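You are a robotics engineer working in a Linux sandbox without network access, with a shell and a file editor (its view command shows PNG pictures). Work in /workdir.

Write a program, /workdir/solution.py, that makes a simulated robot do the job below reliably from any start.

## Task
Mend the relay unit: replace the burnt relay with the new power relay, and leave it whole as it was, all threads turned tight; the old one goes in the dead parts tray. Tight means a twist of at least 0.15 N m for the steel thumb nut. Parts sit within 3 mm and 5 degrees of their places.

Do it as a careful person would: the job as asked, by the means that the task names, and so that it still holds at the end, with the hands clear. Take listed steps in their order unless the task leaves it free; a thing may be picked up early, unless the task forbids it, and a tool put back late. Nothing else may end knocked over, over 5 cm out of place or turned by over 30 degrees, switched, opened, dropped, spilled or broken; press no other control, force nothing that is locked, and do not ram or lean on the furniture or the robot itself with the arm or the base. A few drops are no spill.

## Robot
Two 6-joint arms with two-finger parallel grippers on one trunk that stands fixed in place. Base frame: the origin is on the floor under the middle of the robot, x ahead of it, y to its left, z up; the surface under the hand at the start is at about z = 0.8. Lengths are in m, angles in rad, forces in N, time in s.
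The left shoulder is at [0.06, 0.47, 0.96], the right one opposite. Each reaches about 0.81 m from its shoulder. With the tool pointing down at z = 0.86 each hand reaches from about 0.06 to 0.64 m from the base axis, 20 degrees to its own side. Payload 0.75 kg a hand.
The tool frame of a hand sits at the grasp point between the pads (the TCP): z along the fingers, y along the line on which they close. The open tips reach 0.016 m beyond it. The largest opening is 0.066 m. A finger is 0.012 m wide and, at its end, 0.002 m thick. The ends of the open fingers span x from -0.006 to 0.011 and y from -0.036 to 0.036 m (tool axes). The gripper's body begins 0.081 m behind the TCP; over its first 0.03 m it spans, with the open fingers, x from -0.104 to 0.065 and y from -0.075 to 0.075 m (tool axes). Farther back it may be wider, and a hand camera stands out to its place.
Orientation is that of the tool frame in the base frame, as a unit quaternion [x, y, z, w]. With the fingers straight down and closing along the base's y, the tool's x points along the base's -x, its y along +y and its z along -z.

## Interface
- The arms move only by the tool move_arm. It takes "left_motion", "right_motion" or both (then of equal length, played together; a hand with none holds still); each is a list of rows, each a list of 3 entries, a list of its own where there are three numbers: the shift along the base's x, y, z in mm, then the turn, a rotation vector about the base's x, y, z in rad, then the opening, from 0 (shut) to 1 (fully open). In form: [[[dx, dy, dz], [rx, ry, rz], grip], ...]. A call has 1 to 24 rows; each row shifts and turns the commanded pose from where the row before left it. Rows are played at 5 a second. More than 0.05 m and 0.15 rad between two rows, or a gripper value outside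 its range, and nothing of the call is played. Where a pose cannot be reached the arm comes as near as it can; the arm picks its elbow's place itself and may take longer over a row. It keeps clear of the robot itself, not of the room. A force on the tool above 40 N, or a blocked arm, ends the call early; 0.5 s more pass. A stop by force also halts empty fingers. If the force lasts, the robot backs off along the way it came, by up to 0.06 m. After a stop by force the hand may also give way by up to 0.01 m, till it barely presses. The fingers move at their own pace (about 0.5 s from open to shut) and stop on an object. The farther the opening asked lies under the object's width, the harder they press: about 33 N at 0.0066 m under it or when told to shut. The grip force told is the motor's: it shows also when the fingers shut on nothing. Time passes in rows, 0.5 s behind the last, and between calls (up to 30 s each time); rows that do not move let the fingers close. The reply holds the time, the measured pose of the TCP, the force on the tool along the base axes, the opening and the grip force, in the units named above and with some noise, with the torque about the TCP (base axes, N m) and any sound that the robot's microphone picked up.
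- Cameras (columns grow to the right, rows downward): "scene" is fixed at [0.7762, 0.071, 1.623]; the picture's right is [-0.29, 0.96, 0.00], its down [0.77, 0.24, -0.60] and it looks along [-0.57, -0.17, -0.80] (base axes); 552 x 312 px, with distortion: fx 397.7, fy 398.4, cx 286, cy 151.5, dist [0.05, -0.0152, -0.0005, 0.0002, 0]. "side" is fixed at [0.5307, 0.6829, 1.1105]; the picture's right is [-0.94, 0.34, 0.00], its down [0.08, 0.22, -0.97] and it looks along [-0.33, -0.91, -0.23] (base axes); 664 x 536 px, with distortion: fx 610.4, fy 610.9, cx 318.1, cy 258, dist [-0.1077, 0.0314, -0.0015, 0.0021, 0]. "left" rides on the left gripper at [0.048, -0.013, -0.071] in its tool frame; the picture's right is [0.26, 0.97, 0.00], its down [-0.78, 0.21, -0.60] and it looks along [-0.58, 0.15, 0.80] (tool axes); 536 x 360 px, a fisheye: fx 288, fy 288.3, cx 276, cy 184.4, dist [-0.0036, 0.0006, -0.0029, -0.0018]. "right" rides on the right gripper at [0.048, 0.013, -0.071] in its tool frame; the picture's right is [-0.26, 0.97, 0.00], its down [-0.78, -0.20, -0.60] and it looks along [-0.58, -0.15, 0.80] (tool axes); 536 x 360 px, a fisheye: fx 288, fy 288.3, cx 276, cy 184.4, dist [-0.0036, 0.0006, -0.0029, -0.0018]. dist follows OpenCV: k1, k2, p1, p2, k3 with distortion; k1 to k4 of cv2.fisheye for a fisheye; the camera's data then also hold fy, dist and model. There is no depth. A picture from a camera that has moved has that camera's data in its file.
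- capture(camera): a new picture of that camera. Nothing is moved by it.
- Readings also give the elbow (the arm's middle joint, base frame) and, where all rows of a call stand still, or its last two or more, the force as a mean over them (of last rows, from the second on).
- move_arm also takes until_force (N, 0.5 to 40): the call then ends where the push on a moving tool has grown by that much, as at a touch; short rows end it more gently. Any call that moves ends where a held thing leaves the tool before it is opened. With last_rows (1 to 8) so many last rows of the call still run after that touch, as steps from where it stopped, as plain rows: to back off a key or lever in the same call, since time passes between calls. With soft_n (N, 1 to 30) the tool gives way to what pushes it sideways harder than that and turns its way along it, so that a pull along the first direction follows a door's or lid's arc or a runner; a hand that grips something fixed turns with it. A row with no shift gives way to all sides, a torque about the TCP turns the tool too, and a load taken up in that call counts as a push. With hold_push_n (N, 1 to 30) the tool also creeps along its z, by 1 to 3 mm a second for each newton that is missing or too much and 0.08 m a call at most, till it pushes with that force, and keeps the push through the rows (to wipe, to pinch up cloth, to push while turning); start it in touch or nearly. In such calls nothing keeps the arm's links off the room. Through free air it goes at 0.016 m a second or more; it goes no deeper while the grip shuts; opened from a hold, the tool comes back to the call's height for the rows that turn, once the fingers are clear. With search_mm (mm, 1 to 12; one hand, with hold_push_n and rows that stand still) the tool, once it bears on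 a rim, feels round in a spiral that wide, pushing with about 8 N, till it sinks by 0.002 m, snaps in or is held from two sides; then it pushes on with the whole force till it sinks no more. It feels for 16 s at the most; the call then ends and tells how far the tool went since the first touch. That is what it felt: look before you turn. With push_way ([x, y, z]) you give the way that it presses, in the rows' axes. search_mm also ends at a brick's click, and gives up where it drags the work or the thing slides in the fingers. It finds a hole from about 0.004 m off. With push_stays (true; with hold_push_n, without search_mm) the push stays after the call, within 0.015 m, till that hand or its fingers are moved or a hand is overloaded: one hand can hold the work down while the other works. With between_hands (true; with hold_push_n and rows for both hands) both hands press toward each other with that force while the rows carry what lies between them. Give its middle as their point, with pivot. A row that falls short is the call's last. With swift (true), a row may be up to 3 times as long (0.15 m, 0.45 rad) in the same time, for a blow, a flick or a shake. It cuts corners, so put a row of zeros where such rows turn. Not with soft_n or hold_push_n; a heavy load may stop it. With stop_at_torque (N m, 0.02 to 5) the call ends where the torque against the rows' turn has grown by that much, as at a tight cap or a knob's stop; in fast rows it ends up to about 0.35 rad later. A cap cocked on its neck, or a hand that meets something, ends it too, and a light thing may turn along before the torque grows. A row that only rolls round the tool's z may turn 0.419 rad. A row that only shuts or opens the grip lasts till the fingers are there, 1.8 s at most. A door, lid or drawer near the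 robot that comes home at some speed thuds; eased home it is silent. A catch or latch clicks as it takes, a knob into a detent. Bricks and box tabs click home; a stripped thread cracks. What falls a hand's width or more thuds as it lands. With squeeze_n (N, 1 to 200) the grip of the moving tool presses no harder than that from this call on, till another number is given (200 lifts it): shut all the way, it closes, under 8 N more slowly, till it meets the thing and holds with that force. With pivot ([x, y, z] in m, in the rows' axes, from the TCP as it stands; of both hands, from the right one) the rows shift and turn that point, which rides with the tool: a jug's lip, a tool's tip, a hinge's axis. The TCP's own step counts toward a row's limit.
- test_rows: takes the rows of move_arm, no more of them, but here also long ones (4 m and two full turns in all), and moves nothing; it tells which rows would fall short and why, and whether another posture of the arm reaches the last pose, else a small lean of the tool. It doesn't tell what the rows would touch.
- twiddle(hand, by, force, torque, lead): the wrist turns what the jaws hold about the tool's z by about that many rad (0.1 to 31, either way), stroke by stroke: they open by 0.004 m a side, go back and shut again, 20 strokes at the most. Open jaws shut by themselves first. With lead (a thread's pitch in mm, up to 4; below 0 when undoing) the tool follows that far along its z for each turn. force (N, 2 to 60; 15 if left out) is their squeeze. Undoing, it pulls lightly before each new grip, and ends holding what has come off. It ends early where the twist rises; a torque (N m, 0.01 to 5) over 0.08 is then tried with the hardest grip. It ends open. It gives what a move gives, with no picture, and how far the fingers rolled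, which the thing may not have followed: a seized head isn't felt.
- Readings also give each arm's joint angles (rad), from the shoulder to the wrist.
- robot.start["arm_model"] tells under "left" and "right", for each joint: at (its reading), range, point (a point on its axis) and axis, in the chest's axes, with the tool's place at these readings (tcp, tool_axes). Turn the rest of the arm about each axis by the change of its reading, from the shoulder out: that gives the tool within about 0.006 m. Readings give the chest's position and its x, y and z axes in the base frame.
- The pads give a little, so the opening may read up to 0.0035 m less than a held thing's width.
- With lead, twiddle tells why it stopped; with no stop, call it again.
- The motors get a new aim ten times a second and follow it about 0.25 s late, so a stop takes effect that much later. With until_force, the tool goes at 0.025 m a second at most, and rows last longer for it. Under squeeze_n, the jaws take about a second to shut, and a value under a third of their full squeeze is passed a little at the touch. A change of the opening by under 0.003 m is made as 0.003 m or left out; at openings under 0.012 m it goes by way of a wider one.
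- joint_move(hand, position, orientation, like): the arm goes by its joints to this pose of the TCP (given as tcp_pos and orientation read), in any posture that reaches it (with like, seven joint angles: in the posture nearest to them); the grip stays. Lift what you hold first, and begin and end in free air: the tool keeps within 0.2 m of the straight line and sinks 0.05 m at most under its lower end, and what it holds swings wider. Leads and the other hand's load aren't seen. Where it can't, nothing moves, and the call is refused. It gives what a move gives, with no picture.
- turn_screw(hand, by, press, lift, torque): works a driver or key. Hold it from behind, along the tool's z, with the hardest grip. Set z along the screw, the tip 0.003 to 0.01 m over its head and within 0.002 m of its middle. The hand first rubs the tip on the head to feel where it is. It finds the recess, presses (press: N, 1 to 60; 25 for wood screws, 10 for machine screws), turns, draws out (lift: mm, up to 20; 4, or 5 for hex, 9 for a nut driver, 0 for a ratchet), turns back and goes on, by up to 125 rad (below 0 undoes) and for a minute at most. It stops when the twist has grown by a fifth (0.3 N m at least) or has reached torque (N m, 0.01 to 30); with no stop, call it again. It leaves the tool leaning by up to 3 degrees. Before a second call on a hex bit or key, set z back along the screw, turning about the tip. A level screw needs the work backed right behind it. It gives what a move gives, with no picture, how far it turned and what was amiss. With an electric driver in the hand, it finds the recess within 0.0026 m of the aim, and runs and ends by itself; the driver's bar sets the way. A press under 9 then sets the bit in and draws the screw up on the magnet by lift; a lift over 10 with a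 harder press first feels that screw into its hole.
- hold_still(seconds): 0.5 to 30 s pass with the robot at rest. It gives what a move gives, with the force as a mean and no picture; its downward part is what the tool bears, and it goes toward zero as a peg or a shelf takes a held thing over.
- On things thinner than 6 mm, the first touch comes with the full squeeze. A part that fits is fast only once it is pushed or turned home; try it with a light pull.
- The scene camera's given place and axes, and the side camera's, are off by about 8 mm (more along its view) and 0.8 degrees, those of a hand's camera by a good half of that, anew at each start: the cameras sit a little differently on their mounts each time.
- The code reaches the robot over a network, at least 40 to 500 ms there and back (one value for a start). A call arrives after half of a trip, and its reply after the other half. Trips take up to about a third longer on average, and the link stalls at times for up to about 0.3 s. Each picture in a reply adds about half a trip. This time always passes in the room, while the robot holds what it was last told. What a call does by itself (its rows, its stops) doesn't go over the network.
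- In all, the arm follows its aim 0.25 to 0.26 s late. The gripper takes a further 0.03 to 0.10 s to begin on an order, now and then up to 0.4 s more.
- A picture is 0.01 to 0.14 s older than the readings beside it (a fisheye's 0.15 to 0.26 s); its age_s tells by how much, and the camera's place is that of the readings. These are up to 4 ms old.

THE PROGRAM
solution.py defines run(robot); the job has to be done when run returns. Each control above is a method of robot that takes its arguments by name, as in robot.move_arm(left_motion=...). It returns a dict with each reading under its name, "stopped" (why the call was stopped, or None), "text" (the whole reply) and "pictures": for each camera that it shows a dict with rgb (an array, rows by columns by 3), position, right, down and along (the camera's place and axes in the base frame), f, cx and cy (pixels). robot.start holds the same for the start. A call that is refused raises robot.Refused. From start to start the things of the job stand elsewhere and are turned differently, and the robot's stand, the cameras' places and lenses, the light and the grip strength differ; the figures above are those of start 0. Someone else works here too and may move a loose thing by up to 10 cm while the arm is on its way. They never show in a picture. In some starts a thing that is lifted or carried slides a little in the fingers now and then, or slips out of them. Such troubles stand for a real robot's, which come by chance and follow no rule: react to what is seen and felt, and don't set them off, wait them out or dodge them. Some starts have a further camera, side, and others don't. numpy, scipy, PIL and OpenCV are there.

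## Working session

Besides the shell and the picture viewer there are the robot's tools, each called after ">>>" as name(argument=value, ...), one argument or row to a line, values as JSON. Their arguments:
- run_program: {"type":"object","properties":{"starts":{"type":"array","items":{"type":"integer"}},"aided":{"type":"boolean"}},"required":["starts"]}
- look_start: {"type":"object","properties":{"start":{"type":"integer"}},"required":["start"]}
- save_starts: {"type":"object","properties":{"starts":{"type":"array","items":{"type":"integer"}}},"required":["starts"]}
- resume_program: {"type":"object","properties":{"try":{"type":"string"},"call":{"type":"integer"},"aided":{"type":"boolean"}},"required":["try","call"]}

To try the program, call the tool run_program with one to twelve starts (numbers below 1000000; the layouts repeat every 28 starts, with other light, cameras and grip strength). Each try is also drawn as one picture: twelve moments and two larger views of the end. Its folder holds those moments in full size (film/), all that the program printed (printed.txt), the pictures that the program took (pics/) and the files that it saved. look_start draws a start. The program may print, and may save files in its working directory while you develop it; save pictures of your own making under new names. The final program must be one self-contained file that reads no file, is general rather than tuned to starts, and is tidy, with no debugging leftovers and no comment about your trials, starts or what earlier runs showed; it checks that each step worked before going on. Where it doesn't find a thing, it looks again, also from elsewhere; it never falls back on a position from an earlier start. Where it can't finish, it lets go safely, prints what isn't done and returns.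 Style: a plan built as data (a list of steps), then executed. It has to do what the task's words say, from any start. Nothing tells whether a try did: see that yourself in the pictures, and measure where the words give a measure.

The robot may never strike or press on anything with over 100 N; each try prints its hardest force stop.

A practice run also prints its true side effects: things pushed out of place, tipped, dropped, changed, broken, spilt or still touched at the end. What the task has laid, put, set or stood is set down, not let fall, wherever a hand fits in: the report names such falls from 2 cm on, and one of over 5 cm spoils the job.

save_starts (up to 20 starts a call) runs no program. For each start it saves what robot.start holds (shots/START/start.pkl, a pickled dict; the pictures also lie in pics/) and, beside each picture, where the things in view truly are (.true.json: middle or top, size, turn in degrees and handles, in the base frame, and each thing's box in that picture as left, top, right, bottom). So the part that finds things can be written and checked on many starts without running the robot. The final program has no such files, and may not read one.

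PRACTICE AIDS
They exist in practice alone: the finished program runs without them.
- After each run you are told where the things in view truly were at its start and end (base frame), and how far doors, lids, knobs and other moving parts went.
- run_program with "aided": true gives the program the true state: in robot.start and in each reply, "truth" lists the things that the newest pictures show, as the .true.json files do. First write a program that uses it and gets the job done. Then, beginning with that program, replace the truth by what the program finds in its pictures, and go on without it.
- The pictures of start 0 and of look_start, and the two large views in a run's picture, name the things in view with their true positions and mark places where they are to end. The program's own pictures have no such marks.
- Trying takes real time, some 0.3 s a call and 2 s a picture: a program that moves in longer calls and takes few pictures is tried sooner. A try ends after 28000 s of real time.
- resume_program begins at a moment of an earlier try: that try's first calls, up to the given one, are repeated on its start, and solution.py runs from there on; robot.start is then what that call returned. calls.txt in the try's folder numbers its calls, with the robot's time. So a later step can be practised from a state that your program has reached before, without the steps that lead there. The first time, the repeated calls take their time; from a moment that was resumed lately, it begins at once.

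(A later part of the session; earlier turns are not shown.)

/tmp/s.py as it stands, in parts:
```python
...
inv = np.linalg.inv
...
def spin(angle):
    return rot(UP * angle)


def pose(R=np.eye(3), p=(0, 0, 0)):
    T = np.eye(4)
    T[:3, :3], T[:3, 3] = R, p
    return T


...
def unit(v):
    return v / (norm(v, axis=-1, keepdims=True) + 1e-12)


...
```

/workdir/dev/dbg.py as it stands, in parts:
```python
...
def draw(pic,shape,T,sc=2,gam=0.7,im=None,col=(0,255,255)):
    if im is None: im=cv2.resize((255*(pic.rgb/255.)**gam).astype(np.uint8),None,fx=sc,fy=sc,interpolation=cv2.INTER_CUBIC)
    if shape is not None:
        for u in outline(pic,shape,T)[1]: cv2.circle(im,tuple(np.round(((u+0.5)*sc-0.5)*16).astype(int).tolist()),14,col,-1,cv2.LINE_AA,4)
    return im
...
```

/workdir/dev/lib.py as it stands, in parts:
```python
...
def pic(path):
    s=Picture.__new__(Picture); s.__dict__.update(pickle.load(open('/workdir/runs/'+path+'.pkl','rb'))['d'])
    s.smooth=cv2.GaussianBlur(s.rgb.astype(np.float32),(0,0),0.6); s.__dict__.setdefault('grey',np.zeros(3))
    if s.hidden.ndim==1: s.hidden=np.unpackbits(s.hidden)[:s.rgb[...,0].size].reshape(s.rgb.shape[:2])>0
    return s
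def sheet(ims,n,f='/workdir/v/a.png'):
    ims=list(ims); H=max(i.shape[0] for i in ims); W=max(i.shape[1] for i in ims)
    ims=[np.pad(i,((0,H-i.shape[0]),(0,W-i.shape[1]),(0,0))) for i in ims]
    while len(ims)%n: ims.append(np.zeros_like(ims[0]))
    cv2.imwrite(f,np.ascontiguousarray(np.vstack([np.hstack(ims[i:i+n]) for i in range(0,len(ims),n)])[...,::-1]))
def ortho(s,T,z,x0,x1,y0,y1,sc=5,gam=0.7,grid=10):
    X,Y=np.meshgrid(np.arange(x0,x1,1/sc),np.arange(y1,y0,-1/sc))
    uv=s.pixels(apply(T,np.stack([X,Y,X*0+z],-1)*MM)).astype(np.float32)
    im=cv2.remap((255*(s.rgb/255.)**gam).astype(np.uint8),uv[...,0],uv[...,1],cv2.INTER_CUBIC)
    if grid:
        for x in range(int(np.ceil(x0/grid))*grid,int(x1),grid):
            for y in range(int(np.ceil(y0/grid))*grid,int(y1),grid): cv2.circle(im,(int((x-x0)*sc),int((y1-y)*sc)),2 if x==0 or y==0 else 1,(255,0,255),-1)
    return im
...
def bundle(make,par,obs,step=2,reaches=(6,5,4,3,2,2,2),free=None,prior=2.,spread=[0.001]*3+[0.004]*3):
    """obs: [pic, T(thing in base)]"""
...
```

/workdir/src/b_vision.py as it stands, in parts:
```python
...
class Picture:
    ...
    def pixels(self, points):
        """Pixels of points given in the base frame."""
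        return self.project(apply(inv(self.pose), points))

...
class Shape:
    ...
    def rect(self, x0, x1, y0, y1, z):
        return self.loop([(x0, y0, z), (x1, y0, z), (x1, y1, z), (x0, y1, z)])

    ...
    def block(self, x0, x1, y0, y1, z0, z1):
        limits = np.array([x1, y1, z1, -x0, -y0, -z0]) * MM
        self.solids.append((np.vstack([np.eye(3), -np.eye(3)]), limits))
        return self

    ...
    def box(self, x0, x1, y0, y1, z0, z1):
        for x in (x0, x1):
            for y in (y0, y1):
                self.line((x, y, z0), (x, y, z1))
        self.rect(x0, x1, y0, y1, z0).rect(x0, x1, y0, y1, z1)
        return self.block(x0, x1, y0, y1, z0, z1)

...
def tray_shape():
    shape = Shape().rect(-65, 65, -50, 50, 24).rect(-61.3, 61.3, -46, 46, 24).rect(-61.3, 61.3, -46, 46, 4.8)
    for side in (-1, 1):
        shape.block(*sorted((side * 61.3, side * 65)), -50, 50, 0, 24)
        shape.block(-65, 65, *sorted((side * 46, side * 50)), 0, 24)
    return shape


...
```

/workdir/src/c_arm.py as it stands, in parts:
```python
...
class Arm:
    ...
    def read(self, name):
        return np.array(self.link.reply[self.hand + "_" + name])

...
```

>>> run_program(
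  starts=[3,7,11,25],
  aided=true,
)

```text
start 3: the program ran to its end; ended at 1299 s after 965 calls; force stops 0; side effects: none; picture: runs/040_start3/film.png
truly, at the start (base frame, m): relay unit middle [0.342, -0.055, 0.849], turned -109.0 degrees; unit cover middle [0.342, -0.055, 0.864], turned -109.0 degrees; power relay middle [0.433, -0.269, 0.833], turned -98.0 degrees; steel thumb nut middle [0.376, 0.007, 0.892], turned -109.0 degrees; steel thumb nut middle [0.33, -0.125, 0.892], turned -109.0 degrees; dead parts tray top [0.408, 0.168, 0.804], turned -118.0 degrees; dead parts tray middle [0.408, 0.168, 0.812], turned -118.0 degrees; relay holder middle [0.431, -0.269, 0.814], turned -98.0 degrees; jumper board middle [0.567, 0.067, 0.811], turned -73.0 degrees; edge connector adapter middle [0.55, 0.002, 0.804], turned -95.0 degrees; tin signal modulator middle [0.578, -0.143, 0.813], turned -98.0 degrees; 20-pin memory chip marked 006 middle [0.554, -0.049, 0.805], turned -102.0 degrees; red wire middle [0.581, -0.167, 0.803]; 20-pin memory chip marked 005 middle [0.564, -0.05, 0.805], turned -112.0 degrees; orange wire middle [0.589, -0.166, 0.805]; blue wire middle [0.59, -0.181, 0.804]
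truly, at the end (base frame, m): relay unit middle [0.338, -0.057, 0.849], turned -108.0 degrees; unit cover middle [0.338, -0.057, 0.864], turned -108.0 degrees; power relay middle [0.311, -0.048, 0.855], turned -108.0 degrees; steel thumb nut middle [0.371, 0.006, 0.892], turned -98.0 degrees; steel thumb nut middle [0.327, -0.127, 0.892], turned -100.0 degrees; burnt relay middle [0.394, 0.171, 0.816], turned -131.0 degrees; dead parts tray top [0.408, 0.168, 0.804], turned -118.0 degrees; cell contact slider middle [0.55, -0.409, 0.839], slid to 0.0 (shut 0.0, open 0.007); aa battery middle [0.56, -0.555, 0.807], turned 0.0 degrees; aa battery middle [0.56, -0.527, 0.807], turned 0.0 degrees; aa battery middle [0.56, -0.583, 0.807], turned 0.0 degrees; chip tray middle [0.55, 0.61, 0.805], turned -90.0 degrees; cell tester middle [0.58, -0.435, 0.821], turned -90.0 degrees; test socket lid middle [0.613, 0.456, 0.853], turned to -0.0 degrees (shut 0.0, open 105.0); relay holder middle [0.43, -0.269, 0.814], turned -98.0 degrees; chip tester middle [0.595, 0.42, 0.828], turned -90.0 degrees
truly, parts that move: cell contact slider slides from 0 (shut) to 7 (open) mm: 0 at the start, 0 to 0 on the way, 0 at the end; chip tester test key slides from 0 (shut) to 2 (open) mm: -0 at the start, -0 to -0 on the way, -0 at the end; chip tester power switch slides from 0 (shut) to 12 (open) mm: 0 at the start, 0 to 0 on the way, 0 at the end; test socket lid turns from 0 (shut) to 105 (open) degrees: -0 at the start, -0 to -0 on the way, -0 at the end; cell tester load key slides from 0 (shut) to 2 (open) mm: -0 at the start, -0 to -0 on the way, -0 at the end; sprung cell contact slides from 0 (shut) to 4 (open) mm: -0 at the start, -0 to -0 on the way, -0 at the end
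Could not lay the burnt relay in the tray: the burnt relay found nothing to stand on.
Could not lay the burnt relay in the tray: the burnt relay found nothing to stand on.
Done #965 t1299

start 7: the program ran to its end; ended at 1879 s after 1174 calls; force stops 0; side effects: none; picture: runs/040_start7/film.png
truly, at the start (base frame, m): relay unit middle [0.349, -0.061, 0.849], turned -48.0 degrees; unit cover middle [0.349, -0.061, 0.864], turned -48.0 degrees; power relay middle [0.38, -0.2, 0.822], turned -100.0 degrees; steel thumb nut middle [0.311, -0.001, 0.892], turned -48.0 degrees; steel thumb nut middle [0.405, -0.106, 0.892], turned -48.0 degrees; dead parts tray top [0.414, 0.18, 0.804], turned -94.0 degrees; dead parts tray middle [0.414, 0.18, 0.812], turned -94.0 degrees; relay holder middle [0.411, -0.247, 0.814], turned -108.0 degrees; cell contact slider middle [0.55, -0.409, 0.839], slid to 0.0 (shut 0.0, open 0.007); jumper board middle [0.567, 0.067, 0.811], turned -73.0 degrees; edge connector adapter middle [0.55, 0.002, 0.804], turned -95.0 degrees; tin signal modulator middle [0.578, -0.143, 0.813], turned -98.0 degrees; red wire middle [0.581, -0.167, 0.803]; blue wire middle [0.59, -0.181, 0.804]; orange wire middle [0.589, -0.166, 0.805]; black wire middle [0.602, -0.184, 0.808]
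truly, at the end (base frame, m): relay unit middle [0.347, -0.066, 0.849], turned -49.0 degrees; unit cover middle [0.347, -0.066, 0.864], turned -49.0 degrees; power relay middle [0.294, -0.048, 0.855], turned -49.0 degrees; power relay middle [0.325, -0.085, 0.855], turned -49.0 degrees; steel thumb nut middle [0.309, -0.005, 0.892], turned -44.0 degrees; steel thumb nut middle [0.402, -0.11, 0.892], turned -36.0 degrees; burnt relay middle [0.407, 0.19, 0.816], turned -128.0 degrees; dead parts tray top [0.414, 0.18, 0.804], turned -94.0 degrees; spare memory chip middle [0.524, 0.582, 0.806], turned -90.0 degrees; chip tester test key middle [0.568, 0.462, 0.84], slid to -0.0 (shut 0.0, open 0.002); spare memory chip middle [0.55, 0.582, 0.806], turned -98.0 degrees; chip tray middle [0.55, 0.61, 0.805], turned -90.0 degrees; cell contact slider middle [0.55, -0.409, 0.839], slid to 0.0 (shut 0.0, open 0.007); aa battery middle [0.56, -0.555, 0.807], turned 0.0 degrees; aa battery middle [0.56, -0.583, 0.807], turned 0.0 degrees; spare memory chip middle [0.576, 0.582, 0.806], turned -82.0 degrees
truly, parts that move: cell contact slider slides from 0 (shut) to 7 (open) mm: 0 at the start, 0 to 0 on the way, 0 at the end; chip tester test key slides from 0 (shut) to 2 (open) mm: -0 at the start, -0 to -0 on the way, -0 at the end; chip tester power switch slides from 0 (shut) to 12 (open) mm: 0 at the start, 0 to 0 on the way, 0 at the end; test socket lid turns from 0 (shut) to 105 (open) degrees: -0 at the start, -0 to -0 on the way, -0 at the end; cell tester load key slides from 0 (shut) to 2 (open) mm: -0 at the start, -0 to -0 on the way, -0 at the end; sprung cell contact slides from 0 (shut) to 4 (open) mm: -0 at the start, -0 to -0 on the way, -0 at the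 end
Could not stand the new relay up: the new relay slipped out of the right hand.
Could not stand the new relay up: the right fingers missed the new relay.
Could not stand the new relay up: the right fingers missed the new relay.
Could not take off the left nut: the thumb nut slipped out of the right hand.
Done #1174 t1879

start 11: the program ran to its end; ended at 1592 s after 1078 calls; force stops 0; side effects: none; picture: runs/040_start11/film.png
truly, at the start (base frame, m): relay unit middle [0.395, -0.003, 0.849], turned -89.0 degrees; unit cover middle [0.395, -0.003, 0.864], turned -89.0 degrees; power relay middle [0.459, -0.193, 0.819], turned 75.0 degrees; steel thumb nut middle [0.405, 0.068, 0.892], turned -89.0 degrees; steel thumb nut middle [0.408, -0.072, 0.892], turned -89.0 degrees; dead parts tray top [0.428, 0.239, 0.804], turned 39.0 degrees; dead parts tray middle [0.428, 0.239, 0.812], turned 39.0 degrees; relay holder middle [0.508, -0.156, 0.814], turned -90.0 degrees; jumper board middle [0.617, 0.167, 0.811], turned -73.0 degrees; edge connector adapter middle [0.6, 0.102, 0.804], turned -95.0 degrees; 20-pin memory chip marked 006 middle [0.604, 0.051, 0.805], turned -102.0 degrees; tin signal modulator middle [0.628, -0.043, 0.813], turned -98.0 degrees; 20-pin memory chip marked 005 middle [0.614, 0.05, 0.805], turned -112.0 degrees; red wire middle [0.631, -0.067, 0.803]; clear relay middle [0.648, 0.092, 0.812], turned -83.0 degrees; orange wire middle [0.639, -0.066, 0.805]
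truly, at the end (base frame, m): relay unit middle [0.393, -0.003, 0.849], turned -89.0 degrees; unit cover middle [0.393, -0.003, 0.864], turned -88.0 degrees; power relay middle [0.365, -0.004, 0.855], turned -89.0 degrees; steel thumb nut middle [0.403, 0.067, 0.892], turned -71.0 degrees; steel thumb nut middle [0.407, -0.073, 0.892], turned -89.0 degrees; burnt relay middle [0.426, 0.242, 0.816], turned -123.0 degrees; dead parts tray top [0.428, 0.239, 0.804], turned 39.0 degrees; chip tester power switch middle [0.617, 0.494, 0.845], slid to 0.0 (shut 0.0, open 0.012); chip tester test key middle [0.618, 0.562, 0.84], slid to -0.0 (shut 0.0, open 0.002); test socket lid middle [0.663, 0.556, 0.853], turned to -0.0 degrees (shut 0.0, open 105.0); solder reel middle [0.595, -0.685, 0.812], turned -82.0 degrees; chip tester middle [0.645, 0.52, 0.828], turned -90.0 degrees; chip tray middle [0.6, 0.71, 0.805], turned -90.0 degrees; dead parts tray middle [0.428, 0.239, 0.812], turned 39.0 degrees; brass tip cleaner middle [0.597, -0.755, 0.81], turned -90.0 degrees; cell contact slider middle [0.6, -0.309, 0.839], slid to 0.0 (shut 0.0, open 0.007)
truly, parts that move: chip tester test key slides from 0 (shut) to 2 (open) mm: -0 at the start, -0 to -0 on the way, -0 at the end; chip tester power switch slides from 0 (shut) to 12 (open) mm: 0 at the start, 0 to 0 on the way, 0 at the end; test socket lid turns from 0 (shut) to 105 (open) degrees: -0 at the start, -0 to -0 on the way, -0 at the end; cell tester load key slides from 0 (shut) to 2 (open) mm: -0 at the start, -0 to -0 on the way, -0 at the end; cell contact slider slides from 0 (shut) to 7 (open) mm: 0 at the start, 0 to 0 on the way, 0 at the end; sprung cell contact slides from 0 (shut) to 4 (open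) mm: -0 at the start, -0 to -0 on the way, -0 at the end
Could not put the cover on: the cover slipped out of the right hand.
Could not put the cover on: the cover slipped out of the right hand.
Done #1078 t1592

start 25: the program ran to its end; ended at 1411 s after 1041 calls; force stops 0; side effects: none; picture: runs/040_start25/film.png
truly, at the start (base frame, m): relay unit middle [0.463, -0.056, 0.849], turned -61.0 degrees; unit cover middle [0.463, -0.056, 0.864], turned -61.0 degrees; power relay middle [0.526, -0.293, 0.822], turned 52.0 degrees; steel thumb nut middle [0.439, 0.011, 0.892], turned -61.0 degrees; steel thumb nut middle [0.507, -0.112, 0.892], turned -61.0 degrees; dead parts tray top [0.54, 0.215, 0.804], turned -97.0 degrees; dead parts tray middle [0.54, 0.215, 0.812], turned -97.0 degrees; relay holder middle [0.538, -0.253, 0.814], turned -63.0 degrees; jumper board middle [0.667, 0.067, 0.811], turned -73.0 degrees; edge connector adapter middle [0.65, 0.001, 0.804], turned -95.0 degrees; 20-pin memory chip marked 006 middle [0.654, -0.05, 0.805], turned -102.0 degrees; 20-pin memory chip marked 005 middle [0.664, -0.051, 0.805], turned -112.0 degrees
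truly, at the end (base frame, m): relay unit middle [0.458, -0.061, 0.849], turned -63.0 degrees; unit cover middle [0.457, -0.061, 0.864], turned -63.0 degrees; power relay middle [0.432, -0.074, 0.855], turned -63.0 degrees; steel thumb nut middle [0.437, 0.007, 0.892], turned -44.0 degrees; steel thumb nut middle [0.5, -0.118, 0.892], turned -50.0 degrees; burnt relay middle [0.534, 0.218, 0.816], turned -119.0 degrees; dead parts tray top [0.54, 0.215, 0.804], turned -97.0 degrees; chip tester test key middle [0.668, 0.462, 0.84], slid to -0.0 (shut 0.0, open 0.002); chip tray middle [0.65, 0.61, 0.805], turned -90.0 degrees; chip tester power switch middle [0.667, 0.394, 0.845], slid to 0.0 (shut 0.0, open 0.012); test socket lid middle [0.713, 0.456, 0.853], turned to -0.0 degrees (shut 0.0, open 105.0); aa battery middle [0.66, -0.555, 0.807], turned 0.0 degrees; cell contact slider middle [0.65, -0.409, 0.839], slid to 0.0 (shut 0.0, open 0.007); aa battery middle [0.66, -0.583, 0.807], turned 0.0 degrees; aa battery middle [0.66, -0.527, 0.807], turned 0.0 degrees; cell tester load key middle [0.668, -0.459, 0.828], slid to -0.0 (shut 0.0, open 0.002)
truly, parts that move: cell contact slider slides from 0 (shut) to 7 (open) mm: 0 at the start, 0 to 0 on the way, 0 at the end; cell tester load key slides from 0 (shut) to 2 (open) mm: -0 at the start, -0 to -0 on the way, -0 at the end; chip tester test key slides from 0 (shut) to 2 (open) mm: -0 at the start, -0 to -0 on the way, -0 at the end; chip tester power switch slides from 0 (shut) to 12 (open) mm: 0 at the start, 0 to 0 on the way, 0 at the end; test socket lid turns from 0 (shut) to 105 (open) degrees: -0 at the start, -0 to -0 on the way, -0 at the end; sprung cell contact slides from 0 (shut) to 4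 (open) mm: -0 at the start, -0 to -0 on the way, -0 at the end
Done #1041 t1411
```

```bash
cd /workdir; cp -r src dev/src_040; sed -n '/STEP 9/,/STEP 11/p' runs/040_start3/log.txt | cut -c1-210
```

```text
STEP 9 lay the burnt relay in the tray #361 t522
   go off l 0.002 [0.8 1.5 -0.6 -16.0 -14.0 13.6] #367 t535
  grasp left burnt relay w 0.027 f 33.2 hold [29.3 0.7 4.8] moved [0.1 0.4 0.2] #368 t536
  release right burnt relay [377.2 21.3 972.8] z [-142.6 -800.7 581.8] #370 t539
   look p037 burnt relay dhold [0.0 0.0 0.0 0.0 0.0 0.0] hold [29.3 0.7 4.8] fit 0.82/343 T[351 215 964 y-131.0 t106]
   see p037 dead parts tray FAIL 0.40/47 d [2.0 -0.7 -4.3 29.1 30.3 4.8] at [401.3 171.1 819.7] -119.1 T[408 168 812 y-118.0 t0]
   look p038 burnt relay dhold [0.0 0.0 0.0 0.0 0.0 0.0] hold [29.3 0.7 4.8] fit 0.40/47 T[320 239 1015 y-132.0 t106]
   see p038 dead parts tray FAIL 0.42/50 d [39.1 -79.7 1.2 19.1 38.8 482.4] at [401.3 171.1 819.7] -119.1 T[408 168 812 y-118.0 t0]
   look p039 burnt relay dhold [0.0 0.0 0.0 0.0 0.0 0.0] hold [29.3 0.7 4.8] fit 0.42/50 T[309 130 982 y-63.0 t106]
   see p039 dead parts tray OK 0.91/80 d [5.0 -11.8 -8.6 22.9 35.8 0.2] at [406.3 159.4 811.0] -119.0 T[408 168 812 y-118.0 t0]
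   look p040 burnt relay dhold [0.0 0.0 0.0 0.0 0.0 0.0] hold [29.3 0.7 4.8] fit 0.91/80 T[356 204 965 y-132.0 t105]
   see p040 dead parts tray OK 0.70/97 d [-1.6 4.4 8.7 3.2 -2.8 3.6] at [404.7 163.8 819.8] -118.8 T[408 168 812 y-118.0 t0]
   look p041 burnt relay dhold [0.0 0.0 0.0 0.0 0.0 0.0] hold [29.3 0.7 4.8] fit 0.70/97 T[394 173 853 y-132.0 t90]
   creep l [-0.0 -0.0 -13.3] True went [-0.3 0.6 -13.5] F [0.9 0.2 2. ] #390 t567
   creep l [-0.0 -0.0 -20.0] True went [-0.1 -0.0 -20.2] F [1.  0.  2.9] #400 t577
PRINT #400 t577 Could not lay the burnt relay in the tray: the burnt relay found nothing to stand on.
   look p042 burnt relay dhold [0.0 0.0 0.0 0.0 0.0 0.0] hold [29.3 0.7 4.8] fit 0.70/97 T[355 207 962 y-131.0 t107]
   see p042 dead parts tray OK 0.68/88 d [0.2 0.2 0.5 1.7 -1.6 -0.9] at [404.8 164.0 820.3] -118.9 T[408 168 812 y-118.0 t0]
   look p043 burnt relay dhold [0.0 0.0 0.0 0.0 0.0 0.0] hold [29.3 0.7 4.8] fit 0.68/88 T[394 173 849 y-131.0 t91]
   creep l [-0.0 -0.0 -12.4] True went [-0.4 0.5 -12.3] F [-0.2 -0.1  2.1] #410 t589
   creep l [-0.0 -0.0 -20.0] True went [-0.0 0.5 -20.1] F [ 1.  -0.5  2.4] #420 t598
PRINT #420 t598 Could not lay the burnt relay in the tray: the burnt relay found nothing to stand on.
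   look p044 burnt relay dhold [0.0 0.0 0.0 0.0 0.0 0.0] hold [29.3 0.7 4.8] fit 0.68/88 T[353 207 960 y-131.0 t108]
   see p044 dead parts tray OK 0.70/89 d [-0.6 0.3 -0.3 -0.2 0.1 2.9] at [404.3 164.3 820.0] -118.7 T[408 168 812 y-118.0 t0]
   look p045 burnt relay dhold [0.0 0.0 0.0 0.0 0.0 0.0] hold [29.3 0.7 4.8] fit 0.70/89 T[394 172 850 y-131.0 t92]
   creep l [-0.0 -0.0 -13.5] True went [-0.5 -0.2 -13.7] F [-0.1 -1.1  2.5] #433 t613
   creep l [-0.0 -0.0 -20.0] False went [0.7 -1.0 -19.5] F [-0.4 -0.8  4.8] #444 t624
  release left burnt relay [384.1 182.1 824.9] z [748.4 -663.2 6.3] #446 t626
STEP 10 plug in the new relay #450 t631
   see p047 new relay OK 0.84/214 d [-0.6 0.4 -0.2 -1.1 7.8 2.7] at [433.8 -273.6 811.2] -99.0 T[433 -269 833 y-98.0 t0]
   see p048 new relay OK 0.91/230 d [0.3 0.1 -0.0 -0.8 -0.1 5.9] at [434.1 -273.4 811.2] -98.6 T[433 -269 833 y-98.0 t0]
   creep r [0.4 -0.4 -25.0] True went [-0.3 -0.8 -24.8] F [ 0.5 -0.3  1.8] #466 t652
  grasp right new relay w 0.0231 f 33.2 hold [0.3 -0.3 46.8] moved [-0.3 0.5 -0.4] #467 t653
   creep r [0.0 0.0 20.0] True went [1.3 0.4 20.6] F [ 1.7  0.  -3.9] #470 t656
   look p049 new relay dhold [0.2 -1.5 -0.4 60.5 0.0 3.8] hold [0.5 -1.7 46.4] fit 0.94/145 T[432 -269 855 y-98.0 t2]
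   look p050 new relay dhold [-0.0 0.2 0.0 -3.6 -1.2 2.2] hold [0.5 -1.6 46.4] fit 0.96/148 T[314 -46 924 y-110.0 t0]
   see p050 relay unit OK 0.90/216 d [-3.4 -2.2 0.3 -2.0 0.8 25.9] at [341.1 -60.9 800.2] -108.8 T[338 -57 849 y-108.0 t0]
   look p051 new relay dhold [-0.0 -0.0 0.1 0.2 0.2 -1.6] hold [0.5 -1.6 46.4] fit 0.91/141 T[310 -48 897 y-108.0 t0]
   see p051 relay unit OK 0.89/212 d [-0.0 0.2 -0.1 1.7 0.1 0.7] at [341.1 -60.7 800.1] -108.7 T[338 -57 849 y-108.0 t0]
   look p052 new relay dhold [0.0 0.0 -0.0 -0.6 0.5 -0.0] hold [0.5 -1.6 46.4] fit 0.86/134 T[310 -47 868 y-108.0 t1]
   see p052 relay unit OK 0.87/211 d [0.2 0.3 -0.1 0.9 0.6 -0.9] at [341.3 -60.4 800.0] -108.8 T[338 -57 849 y-108.0 t0]
   look p053 new relay dhold [0.0 -0.0 -0.0 0.0 -0.2 -0.1] hold [0.5 -1.6 46.4] fit 0.86/133 T[311 -47 868 y-108.0 t1]
   see p053 relay unit OK 0.89/209 d [-0.0 -0.2 -0.0 -0.0 0.5 -0.2] at [341.3 -60.6 799.9] -108.8 T[338 -57 849 y-108.0 t0]
  lined [-0.3 -0.3 -0.7 9.3 -10.3 -10.5] #490 t675
   creep r [-0.0 -0.0 -16.0] False went [1.0 -0.8 -5.3] F [3.6 3.  8.4] #501 t686
  seated [1.2 -0.6 6.3 -2.8 5.3 6.8] #501 t686
   !! #507 t692 ['heard: snap']
   creep r [-0.0 -0.0 -7.3] False went [0.4 -0.0 -6.5] F [-1.5 -7.4 28.6] #519 t704
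  release right new relay [317.2 -51.0 832.1] z [-2.0 -12.2 999.9] #522 t708
   see p054 relay unit OK 0.76/363 d [0.2 0.0 -0.1 0.8 0.2 1.6] at [341.5 -60.6 799.9] -108.7 T[338 -57 849 y-108.0 t0]
  proud new relay 0.8 0.90/226 T[312 -48 855 y-108.0 t2]
STEP 11 put the cover on #527 t712
```

```bash
cd /workdir; sed -n '/STEP 1 /,/STEP 5/p' runs/040_start7/log.txt | grep -v stroke | cut -c1-210
```

```text
STEP 1 map the bench #42 t84
   see p019 dead parts tray OK 0.81/314 d [30.1 26.2 8.7 -14.2 21.5 -796.1] at [410.7 183.1 808.7] -94.0 T[414 180 812 y-94.0 t0]
   match [20, 21, 23] 1.05
  relay p024 new relay False [381.3 -201.6 822.9] axis [-0.9   0.11 -0.42] head 79 merit 1.05 T[380 -200 822 y-100.0 t117] #82 t151
STEP 2 stand the new relay up #82 t151
  place new relay right [400.0 -520.0]
  best grip z [-0.55  0.11 -0.83] y [0.19 0.98 0.01] crowd 0 roll 0.6
   creep r [-22.1 4.4 -33.4] True went [-22.2 4.8 -32.7] F [ 4.2  1.9 -0.7] #92 t168
  grasp right new relay w 0.0271 f 28.9 hold [-10.9 1.6 -11.2] moved [-1.2 0.2 0.3] #93 t170
   creep r [0.0 0.0 30.0] True went [0.7 0.5 30.8] F [-0.6  0.  -5.1] #97 t175
   !! #98 t177 ['stopped in row 4 (right hand): the held thing left the tool; the commanded pose is now the measured one']
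PRINT #101 t183 Could not stand the new relay up: the new relay slipped out of the right hand.
   match [26, 25, 28] 1.09
  relay p029 new relay False [369.0 -191.7 814.5] axis [-0.99 -0.11 -0.05] head -84 merit 1.09 T[367 -190 812 y-83.0 t90] #116 t208
  place new relay right [400.0 -520.0]
  best grip z [ 0.54  0.27 -0.8 ] y [-0.11  0.96  0.25] crowd 4 roll 2.5
   creep r [21.6 10.2 -31.8] True went [22.1 9.5 -32.1] F [-5.  -2.9  4.3] #127 t226
PRINT #130 t230 Could not stand the new relay up: the right fingers missed the new relay.
   match [31, 30, 33] 1.08
  relay p034 new relay False [369.7 -190.4 814.7] axis [-0.99 -0.14 -0.05] head -82 merit 1.08 T[368 -189 812 y-84.0 t90] #146 t257
  place new relay right [400.0 -520.0]
  best grip z [ 0.52  0.33 -0.79] y [-0.13  0.94  0.31] crowd 2 roll 2.8
   go off r 0.0008 [0.0 0.3 -0.7 21.1 -14.5 -9.4] #149 t265
   creep r [21.0 13.4 -32.2] True went [20.1 12.4 -33.3] F [-9.3 -8.5  7.3] #155 t273
PRINT #158 t278 Could not stand the new relay up: the right fingers missed the new relay.
   match [36, 35, 38] 1.10
  relay p039 new relay False [371.9 -187.1 814.0] axis [-0.99 -0.13 -0.05] head 97 merit 1.10 T[370 -186 812 y-82.0 t90] #174 t305
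  place new relay right [400.0 -520.0]
  best grip z [ 0.53  0.3  -0.79] y [-0.12  0.95  0.28] crowd 7 roll 2.6
   go off r 0.0008 [-0.5 -0.0 -0.5 12.6 -14.2 -8.9] #179 t315
   creep r [20.7 12.1 -32.2] False went [16.4 9.2 -33.3] F [-23.4 -19.7  19.7] #185 t323
  grasp right new relay w 0.0271 f 28.4 hold [-19.9 -1.0 30.7] moved [5.5 4.3 5.1] #187 t326
   creep r [0.0 0.0 30.0] True went [0.7 -1.2 29.6] F [ 0.6 -0.3 -4. ] #191 t332
   look p040 new relay dhold [0.0 0.0 0.0 0.0 0.0 0.0] hold [-20.0 0.0 30.7] fit 0.41/64 T[398 -522 839 y178.0 t89]
   creep r [-0.0 -0.0 -16.6] True went [-0.2 -0.4 -17.2] F [ 4.5  2.2 -1.7] #200 t347
   creep r [-0.0 -0.0 -20.0] False went [0.8 -0.4 -10.2] F [-6.7 -0.6  7.2] #207 t355
  release right new relay [398.3 -544.2 809.4] z [-2.5 999.9 -13.7] #209 t359
   match [41, 42, 44] 1.14
  relay p045 new relay False [399.1 -525.5 812.8] axis [ 0.01  1.   -0.01] head 179 merit 1.14 T[399 -523 812 y178.0 t90] #225 t386
  place new relay right [400.0 -520.0]
  tip up
   creep r [-0.3 -23.1 -32.9] True went [0.6 -22.5 -32.7] F [1.3 1.3 2.5] #238 t410
  grasp right new relay w 0.0271 f 29.0 hold [28.3 1.0 28.2] moved [-0.4 -0.3 -0.3] #239 t411
   creep r [0.0 0.0 30.0] True went [0.5 -0.1 29.9] F [-0.7 -0.8 -5.5] #243 t417
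   look p046 new relay dhold [-0.6 0.8 0.2 -6.2 -1.7 29.2] hold [27.5 0.8 28.8] fit 0.82/116 T[399 -378 843 y-180.0 t4]
   creep r [-0.0 -0.0 -14.1] True went [0.1 0.2 -13.5] F [-5.7  1.4  2.4] #251 t429
   creep r [-0.0 -0.0 -20.0] False went [0.3 0.2 -6.9] F [ 2.1 -3.7  7.1] #256 t435
  release right new relay [398.2 -378.7 801.2] z [63.3 -5.1 998.0] #258 t439
   match [50, 48, 49] 1.07
  relay p051 new relay False [398.9 -378.5 823.0] axis [ 0.01 -0.    1.  ] head 180 merit 1.07 T[398 -377 822 y180.0 t0] #274 t466
STEP 3 choose places for the parts #274 t466
  place cover right [400.0 -795.0]
  place thumb nut right [495.0 -345.0]
  place thumb nut right [455.0 -475.0]
STEP 4 take off the left nut #274 t466
   see p052 relay unit OK 0.90/259 d [0.8 0.2 -0.4 -0.9 -1.2 3.5] at [351.4 -62.9 799.6] -48.2 T[349 -61 849 y-48.0 t0]
   see p053 relay unit OK 0.83/237 d [-0.3 0.1 0.2 0.8 3.2 0.5] at [351.0 -62.8 799.8] -48.1 T[349 -61 849 y-48.0 t0]
   axis changed by [13.2 -19.1 0.2] sag [9.5 22.7 -0.7] tool z [13.1 -50.8 -998.6]
   creep r [-0.1 0.5 -22.1] True went [-0.2 -0.2 -23.1] F [0.7 0.8 1.6] #291 t492
  grasp right thumb nut w 0.0221 f 28.9 hold [1.3 -1.4 22.0] moved [-1.2 1.5 1.3] #343 t591
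   creep r [0.0 0.0 13.0] True went [0.7 1.2 12.9] F [-6.1 -9.7 -2.8] #347 t596
   !! #350 t602 ['stopped in row 6 (right hand): the held thing left the tool; the commanded pose is now the measured one']
PRINT #353 t607 Could not take off the left nut: the thumb nut slipped out of the right hand.
   sight p056 thumb nut 0.83/221 [492.9 -341.9 807.7] tilt 2 head -3 T[492 -340 807 y-57.0 t0] #363 t626
   see p057 thumb nut OK 0.83/74 d [0.4 -0.3 -2.1 -0.1 -0.7 -0.0] at [493.4 -342.3 798.1] 16.5 T[492 -340 807 y-57.0 t0]
   see p058 thumb nut OK 0.90/80 d [0.2 -0.2 0.4 1.5 -0.5 -0.0] at [493.6 -342.6 798.5] 16.4 T[492 -340 807 y-57.0 t0]
   creep r [-0.4 -0.2 -23.9] True went [-0.6 -0.2 -23.6] F [ 1.5 -1.6  1.8] #375 t643
  grasp right thumb nut w 0.0221 f 28.6 hold [-0.0 -0.7 19.8] moved [-0.2 0.5 -0.4] #376 t645
   creep r [0.0 0.0 20.0] True went [0.6 0.3 20.3] F [-0.9 -0.1 -5. ] #380 t650
   look p059 thumb nut dhold [-0.8 0.5 0.2 3.0 -82.4 -0.2] hold [-0.8 -0.2 20.0] fit 0.84/49 T[492 -340 829 y-57.0 t2]
   look p060 thumb nut dhold [0.1 0.0 -0.1 1.1 -3.4 0.1] hold [-0.8 -0.2 19.9] fit 0.84/49 T[494 -343 833 y-58.0 t5]
   creep r [-0.0 -0.0 -15.5] True went [0.0 -0.0 -15.6] F [1.5 0.1 2.8] #388 t658
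   creep r [-0.0 -0.0 -20.0] False went [0.4 -0.1 -9.4] F [-10.2  -3.7   6.7] #395 t667
  release right thumb nut [496.1 -345.2 798.5] z [-3.6 0.3 1000.0] #397 t670
STEP 5 take off the right nut #397 t670
```

```bash
cd /workdir; cat > /tmp/a.py <<'E'
exec(open('/workdir/dev/lib.py').read())
ims=[]; m=tray_shape()
for n in ('040_start3/p019','040_start3/p037','040_start3/p040','040_start7/p019'):
    s=pic(n); c=s.pixels(s.fit[:3,3]).astype(int); im=np.pad(draw(s,m,inv(s.pose)@s.fit,2),((200,200),(250,250),(0,0))); ims.append(im[c[1]*2:c[1]*2+400,c[0]*2:c[0]*2+500])
for n in ('040_start7/p030','040_start7/p032'):
    s=pic(n); c=s.pixels(np.array([.38,-.2,.81])).astype(int); im=np.pad(draw(s,None,None,2),((200,200),(250,250),(0,0))); ims.append(im[c[1]*2:c[1]*2+400,c[0]*2:c[0]*2+500])
sheet(ims,3)
E
python3 /tmp/a.py; sed -n '128,130p;156,158p' runs/040_start7/calls.txt | cut -c1-300; grep -h "tray" runs/040_*/log.txt runs/033_*/log.txt| grep see | cut -c1-170
```

```text
128 227.1 s move_arm
129 228.9 s move_arm
130 230.4 s move_arm
156 274.6 s move_arm
157 276.8 s move_arm
158 278.4 s move_arm
   see p019 dead parts tray OK 0.96/374 d [1.0 21.5 1.3 -2.5 -1.8 -905.6] at [422.1 238.9 801.3] -140.4 T[428 239 812 y39.0 t0]
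   see p049 dead parts tray OK 0.79/122 d [0.2 -0.2 -0.4 0.1 3.5 -0.4] at [422.3 238.7 801.0] -140.5 T[428 239 812 y39.0 t0]
   see p019 dead parts tray OK 0.91/298 d [33.6 51.6 8.1 -12.3 23.2 -632.4] at [518.8 232.3 808.1] -95.3 T[540 215 812 y-97.0 t0]
   see p052 dead parts tray FAIL 0.58/89 d [0.6 -0.3 -0.5 6.2 -25.6 -32.6] at [518.8 232.3 808.1] -95.3 T[540 215 812 y-97.0 t0]
   see p053 dead parts tray FAIL 0.45/29 d [-3.3 0.9 0.2 4.3 -25.3 2.1] at [518.8 232.3 808.1] -95.3 T[540 215 812 y-97.0 t0]
   see p054 dead parts tray FAIL 0.32/103 d [5.5 -115.5 -0.3 -18.1 -25.6 -1566.6] at [518.8 232.3 808.1] -95.3 T[540 215 812 y-97.0 t0]
   see p055 dead parts tray FAIL 0.56/49 d [30.5 4.5 -3.6 4.5 -26.1 112.0] at [518.8 232.3 808.1] -95.3 T[540 215 812 y-97.0 t0]
   see p056 dead parts tray OK 0.70/97 d [3.5 -2.5 -0.9 4.5 -24.4 6.7] at [522.3 229.7 807.2] -94.9 T[540 215 812 y-97.0 t0]
   see p057 dead parts tray OK 0.81/134 d [-0.3 2.5 0.2 0.2 0.3 -4.0] at [521.9 232.2 807.3] -95.2 T[540 215 812 y-97.0 t0]
   see p019 dead parts tray OK 0.73/284 d [26.5 10.1 19.7 -25.3 -33.9 -158.8] at [401.3 171.1 819.7] -119.1 T[408 168 812 y-118.0 t0]
   see p037 dead parts tray FAIL 0.40/47 d [2.0 -0.7 -4.3 29.1 30.3 4.8] at [401.3 171.1 819.7] -119.1 T[408 168 812 y-118.0 t0]
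   see p038 dead parts tray FAIL 0.42/50 d [39.1 -79.7 1.2 19.1 38.8 482.4] at [401.3 171.1 819.7] -119.1 T[408 168 812 y-118.0 t0]
   see p039 dead parts tray OK 0.91/80 d [5.0 -11.8 -8.6 22.9 35.8 0.2] at [406.3 159.4 811.0] -119.0 T[408 168 812 y-118.0 t0]
   see p040 dead parts tray OK 0.70/97 d [-1.6 4.4 8.7 3.2 -2.8 3.6] at [404.7 163.8 819.8] -118.8 T[408 168 812 y-118.0 t0]
   see p042 dead parts tray OK 0.68/88 d [0.2 0.2 0.5 1.7 -1.6 -0.9] at [404.8 164.0 820.3] -118.9 T[408 168 812 y-118.0 t0]
   see p044 dead parts tray OK 0.70/89 d [-0.6 0.3 -0.3 -0.2 0.1 2.9] at [404.3 164.3 820.0] -118.7 T[408 168 812 y-118.0 t0]
   see p019 dead parts tray OK 0.81/314 d [30.1 26.2 8.7 -14.2 21.5 -796.1] at [410.7 183.1 808.7] -94.0 T[414 180 812 y-94.0 t0]
   see p070 dead parts tray OK 0.83/111 d [2.7 -0.1 -1.2 3.9 -24.4 2.6] at [413.4 183.0 807.5] -93.8 T[414 180 812 y-94.0 t0]
   see p019 dead parts tray OK 0.90/351 d [11.6 7.8 7.7 -1.5 26.9 277.1] at [423.7 146.2 807.7] -100.1 T[424 144 812 y-100.0 t0]
   see p054 dead parts tray OK 0.75/122 d [2.2 -1.3 -0.9 3.9 -25.8 -1.9] at [425.9 144.9 806.8] -100.2 T[424 144 812 y-100.0 t0]
   see p019 dead parts tray OK 0.75/270 d [-53.0 5.9 10.2 10.8 -7.6 -418.7] at [416.6 199.4 810.2] -93.3 T[416 193 812 y-94.0 t0]
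   see p059 dead parts tray FAIL 0.61/87 d [0.4 -2.3 -3.2 -3.6 12.0 -38.6] at [416.6 199.4 810.2] -93.3 T[416 193 812 y-94.0 t0]
   see p060 dead parts tray FAIL 0.33/108 d [-91.8 -114.2 -11.4 -0.6 17.7 -1511.3] at [416.6 199.4 810.2] -93.3 T[416 193 812 y-94.0 t0]
   see p061 dead parts tray FAIL 0.30/101 d [-16.9 -115.7 -5.2 3.0 13.6 -1571.3] at [416.6 199.4 810.2] -93.3 T[416 193 812 y-94.0 t0]
   see p062 dead parts tray FAIL 0.27/67 d [-93.4 50.9 -14.5 -9.6 6.5 11.6] at [416.6 199.4 810.2] -93.3 T[416 193 812 y-94.0 t0]
   see p063 dead parts tray FAIL 0.34/108 d [96.1 -36.9 -6.3 -7.5 21.0 10.5] at [416.6 199.4 810.2] -93.3 T[416 193 812 y-94.0 t0]
   see p064 dead parts tray OK 0.78/123 d [-6.2 -3.5 0.8 -13.0 10.2 1.3] at [410.5 195.9 810.9] -93.2 T[416 193 812 y-94.0 t0]
   see p065 dead parts tray OK 0.79/121 d [0.6 -0.9 -3.9 4.1 -1.7 -1.6] at [411.1 194.9 807.1] -93.3 T[416 193 812 y-94.0 t0]
   see p019 dead parts tray FAIL 0.62/219 d [-49.9 77.4 10.6 16.8 -2.8 -389.4] at [464.3 188.5 800.0] -56.6 T[411 266 812 y-79.0 t0]
   see p020 dead parts tray OK 0.93/257 d [-50.7 71.5 7.1 -23.0 -28.2 -404.2] at [413.6 259.9 807.1] -79.8 T[411 266 812 y-79.0 t0]
   see p054 dead parts tray OK 0.94/74 d [2.1 4.4 -4.7 29.7 22.9 14.3] at [415.7 264.3 802.4] -78.9 T[411 266 812 y-79.0 t0]
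   see p019 dead parts tray OK 0.85/331 d [5.6 24.5 9.4 4.6 28.7 -775.2] at [533.4 95.3 809.4] -115.6 T[524 102 812 y-115.0 t0]
   see p054 dead parts tray OK 0.88/70 d [2.4 -3.5 -7.3 -14.6 -25.4 -0.3] at [535.7 91.7 802.1] -115.6 T[524 102 812 y-115.0 t0]
```

View /workdir/v/a.png

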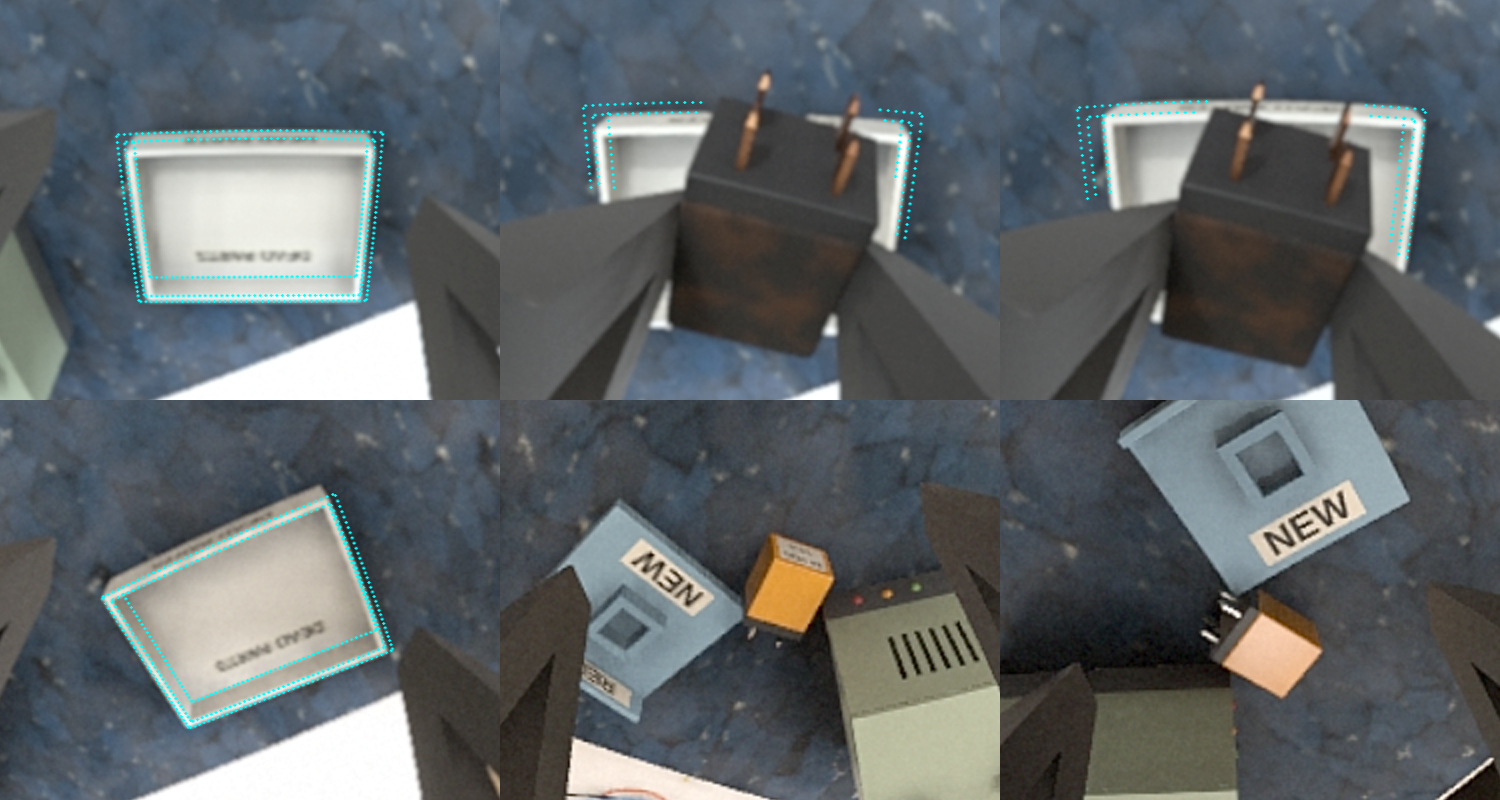

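```bash
cd /workdir; cat > /tmp/a.py <<'E'
exec(open('/workdir/dev/lib.py').read())
def mk(m,p):
    m.box(-p['a'],p['a'],-p['b'],p['b'],0,p['h'])
    m.rect(-p['c'],p['c'],-p['d'],p['d'],p['H']).rect(-p['e'],p['e'],-p['f'],p['f'],p['H']).block(-p['c'],p['c'],-p['d'],p['d'],0,p['H'])
par=dict(a=40,b=40,h=10,c=14,d=13,e=9.5,f=9,H=28)
obs=[]; ims=[]
for n in ['040_start7/p%03d'%k for k in (25,26,27,28,29,30,32)]+['040_start11/p%03d'%k for k in (20,21,22,23)]:
    s=pic(n); t=[t for t in s.truths if 'holder' in t['name']]
    if not t: continue
    u=[x for x in s.truths if x['name']=='relay unit']; t=t[0]; b=s.unit[:2,3]-u[0]['centre'][:2] if u else 0
    T=pose(spin(np.radians(t['yaw'])),[*(np.array(t['centre'][:2])+b),0.8]); obs.append([s,T])
for z in (0.01,0.028):
    for s,T in obs[:4]: ims.append(ortho(s,T,z*1000,-50,50,-50,50,3.5))
par,m=bundle(mk,par,obs,reaches=(8,6,5,4,3,2,2),prior=4,spread=[0.002,0.002,0.0005,0.004,0.004,0.02])
for s,T in obs[:4]:
    c=s.pixels(T[:3,3]).astype(int); im=np.pad(draw(s,m,inv(s.pose)@T,2),((175,175),(175,175),(0,0))); ims.append(im[max(c[1]*2,0):c[1]*2+350,max(c[0]*2,0):c[0]*2+350])
sheet(ims,4)
E
python3 /tmp/a.py
```

```text
[0.81 0.75 0.78 0.86 0.77 0.85 0.78 0.68 0.64 0.72 0.78] a=40.29(0.03) b=40.49(0.03) h=7.69(0.07) c=13.35(0.03) d=13.78(0.05) e=8.54(0.03) f=9.36(0.05) H=19.77(0.08)
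```

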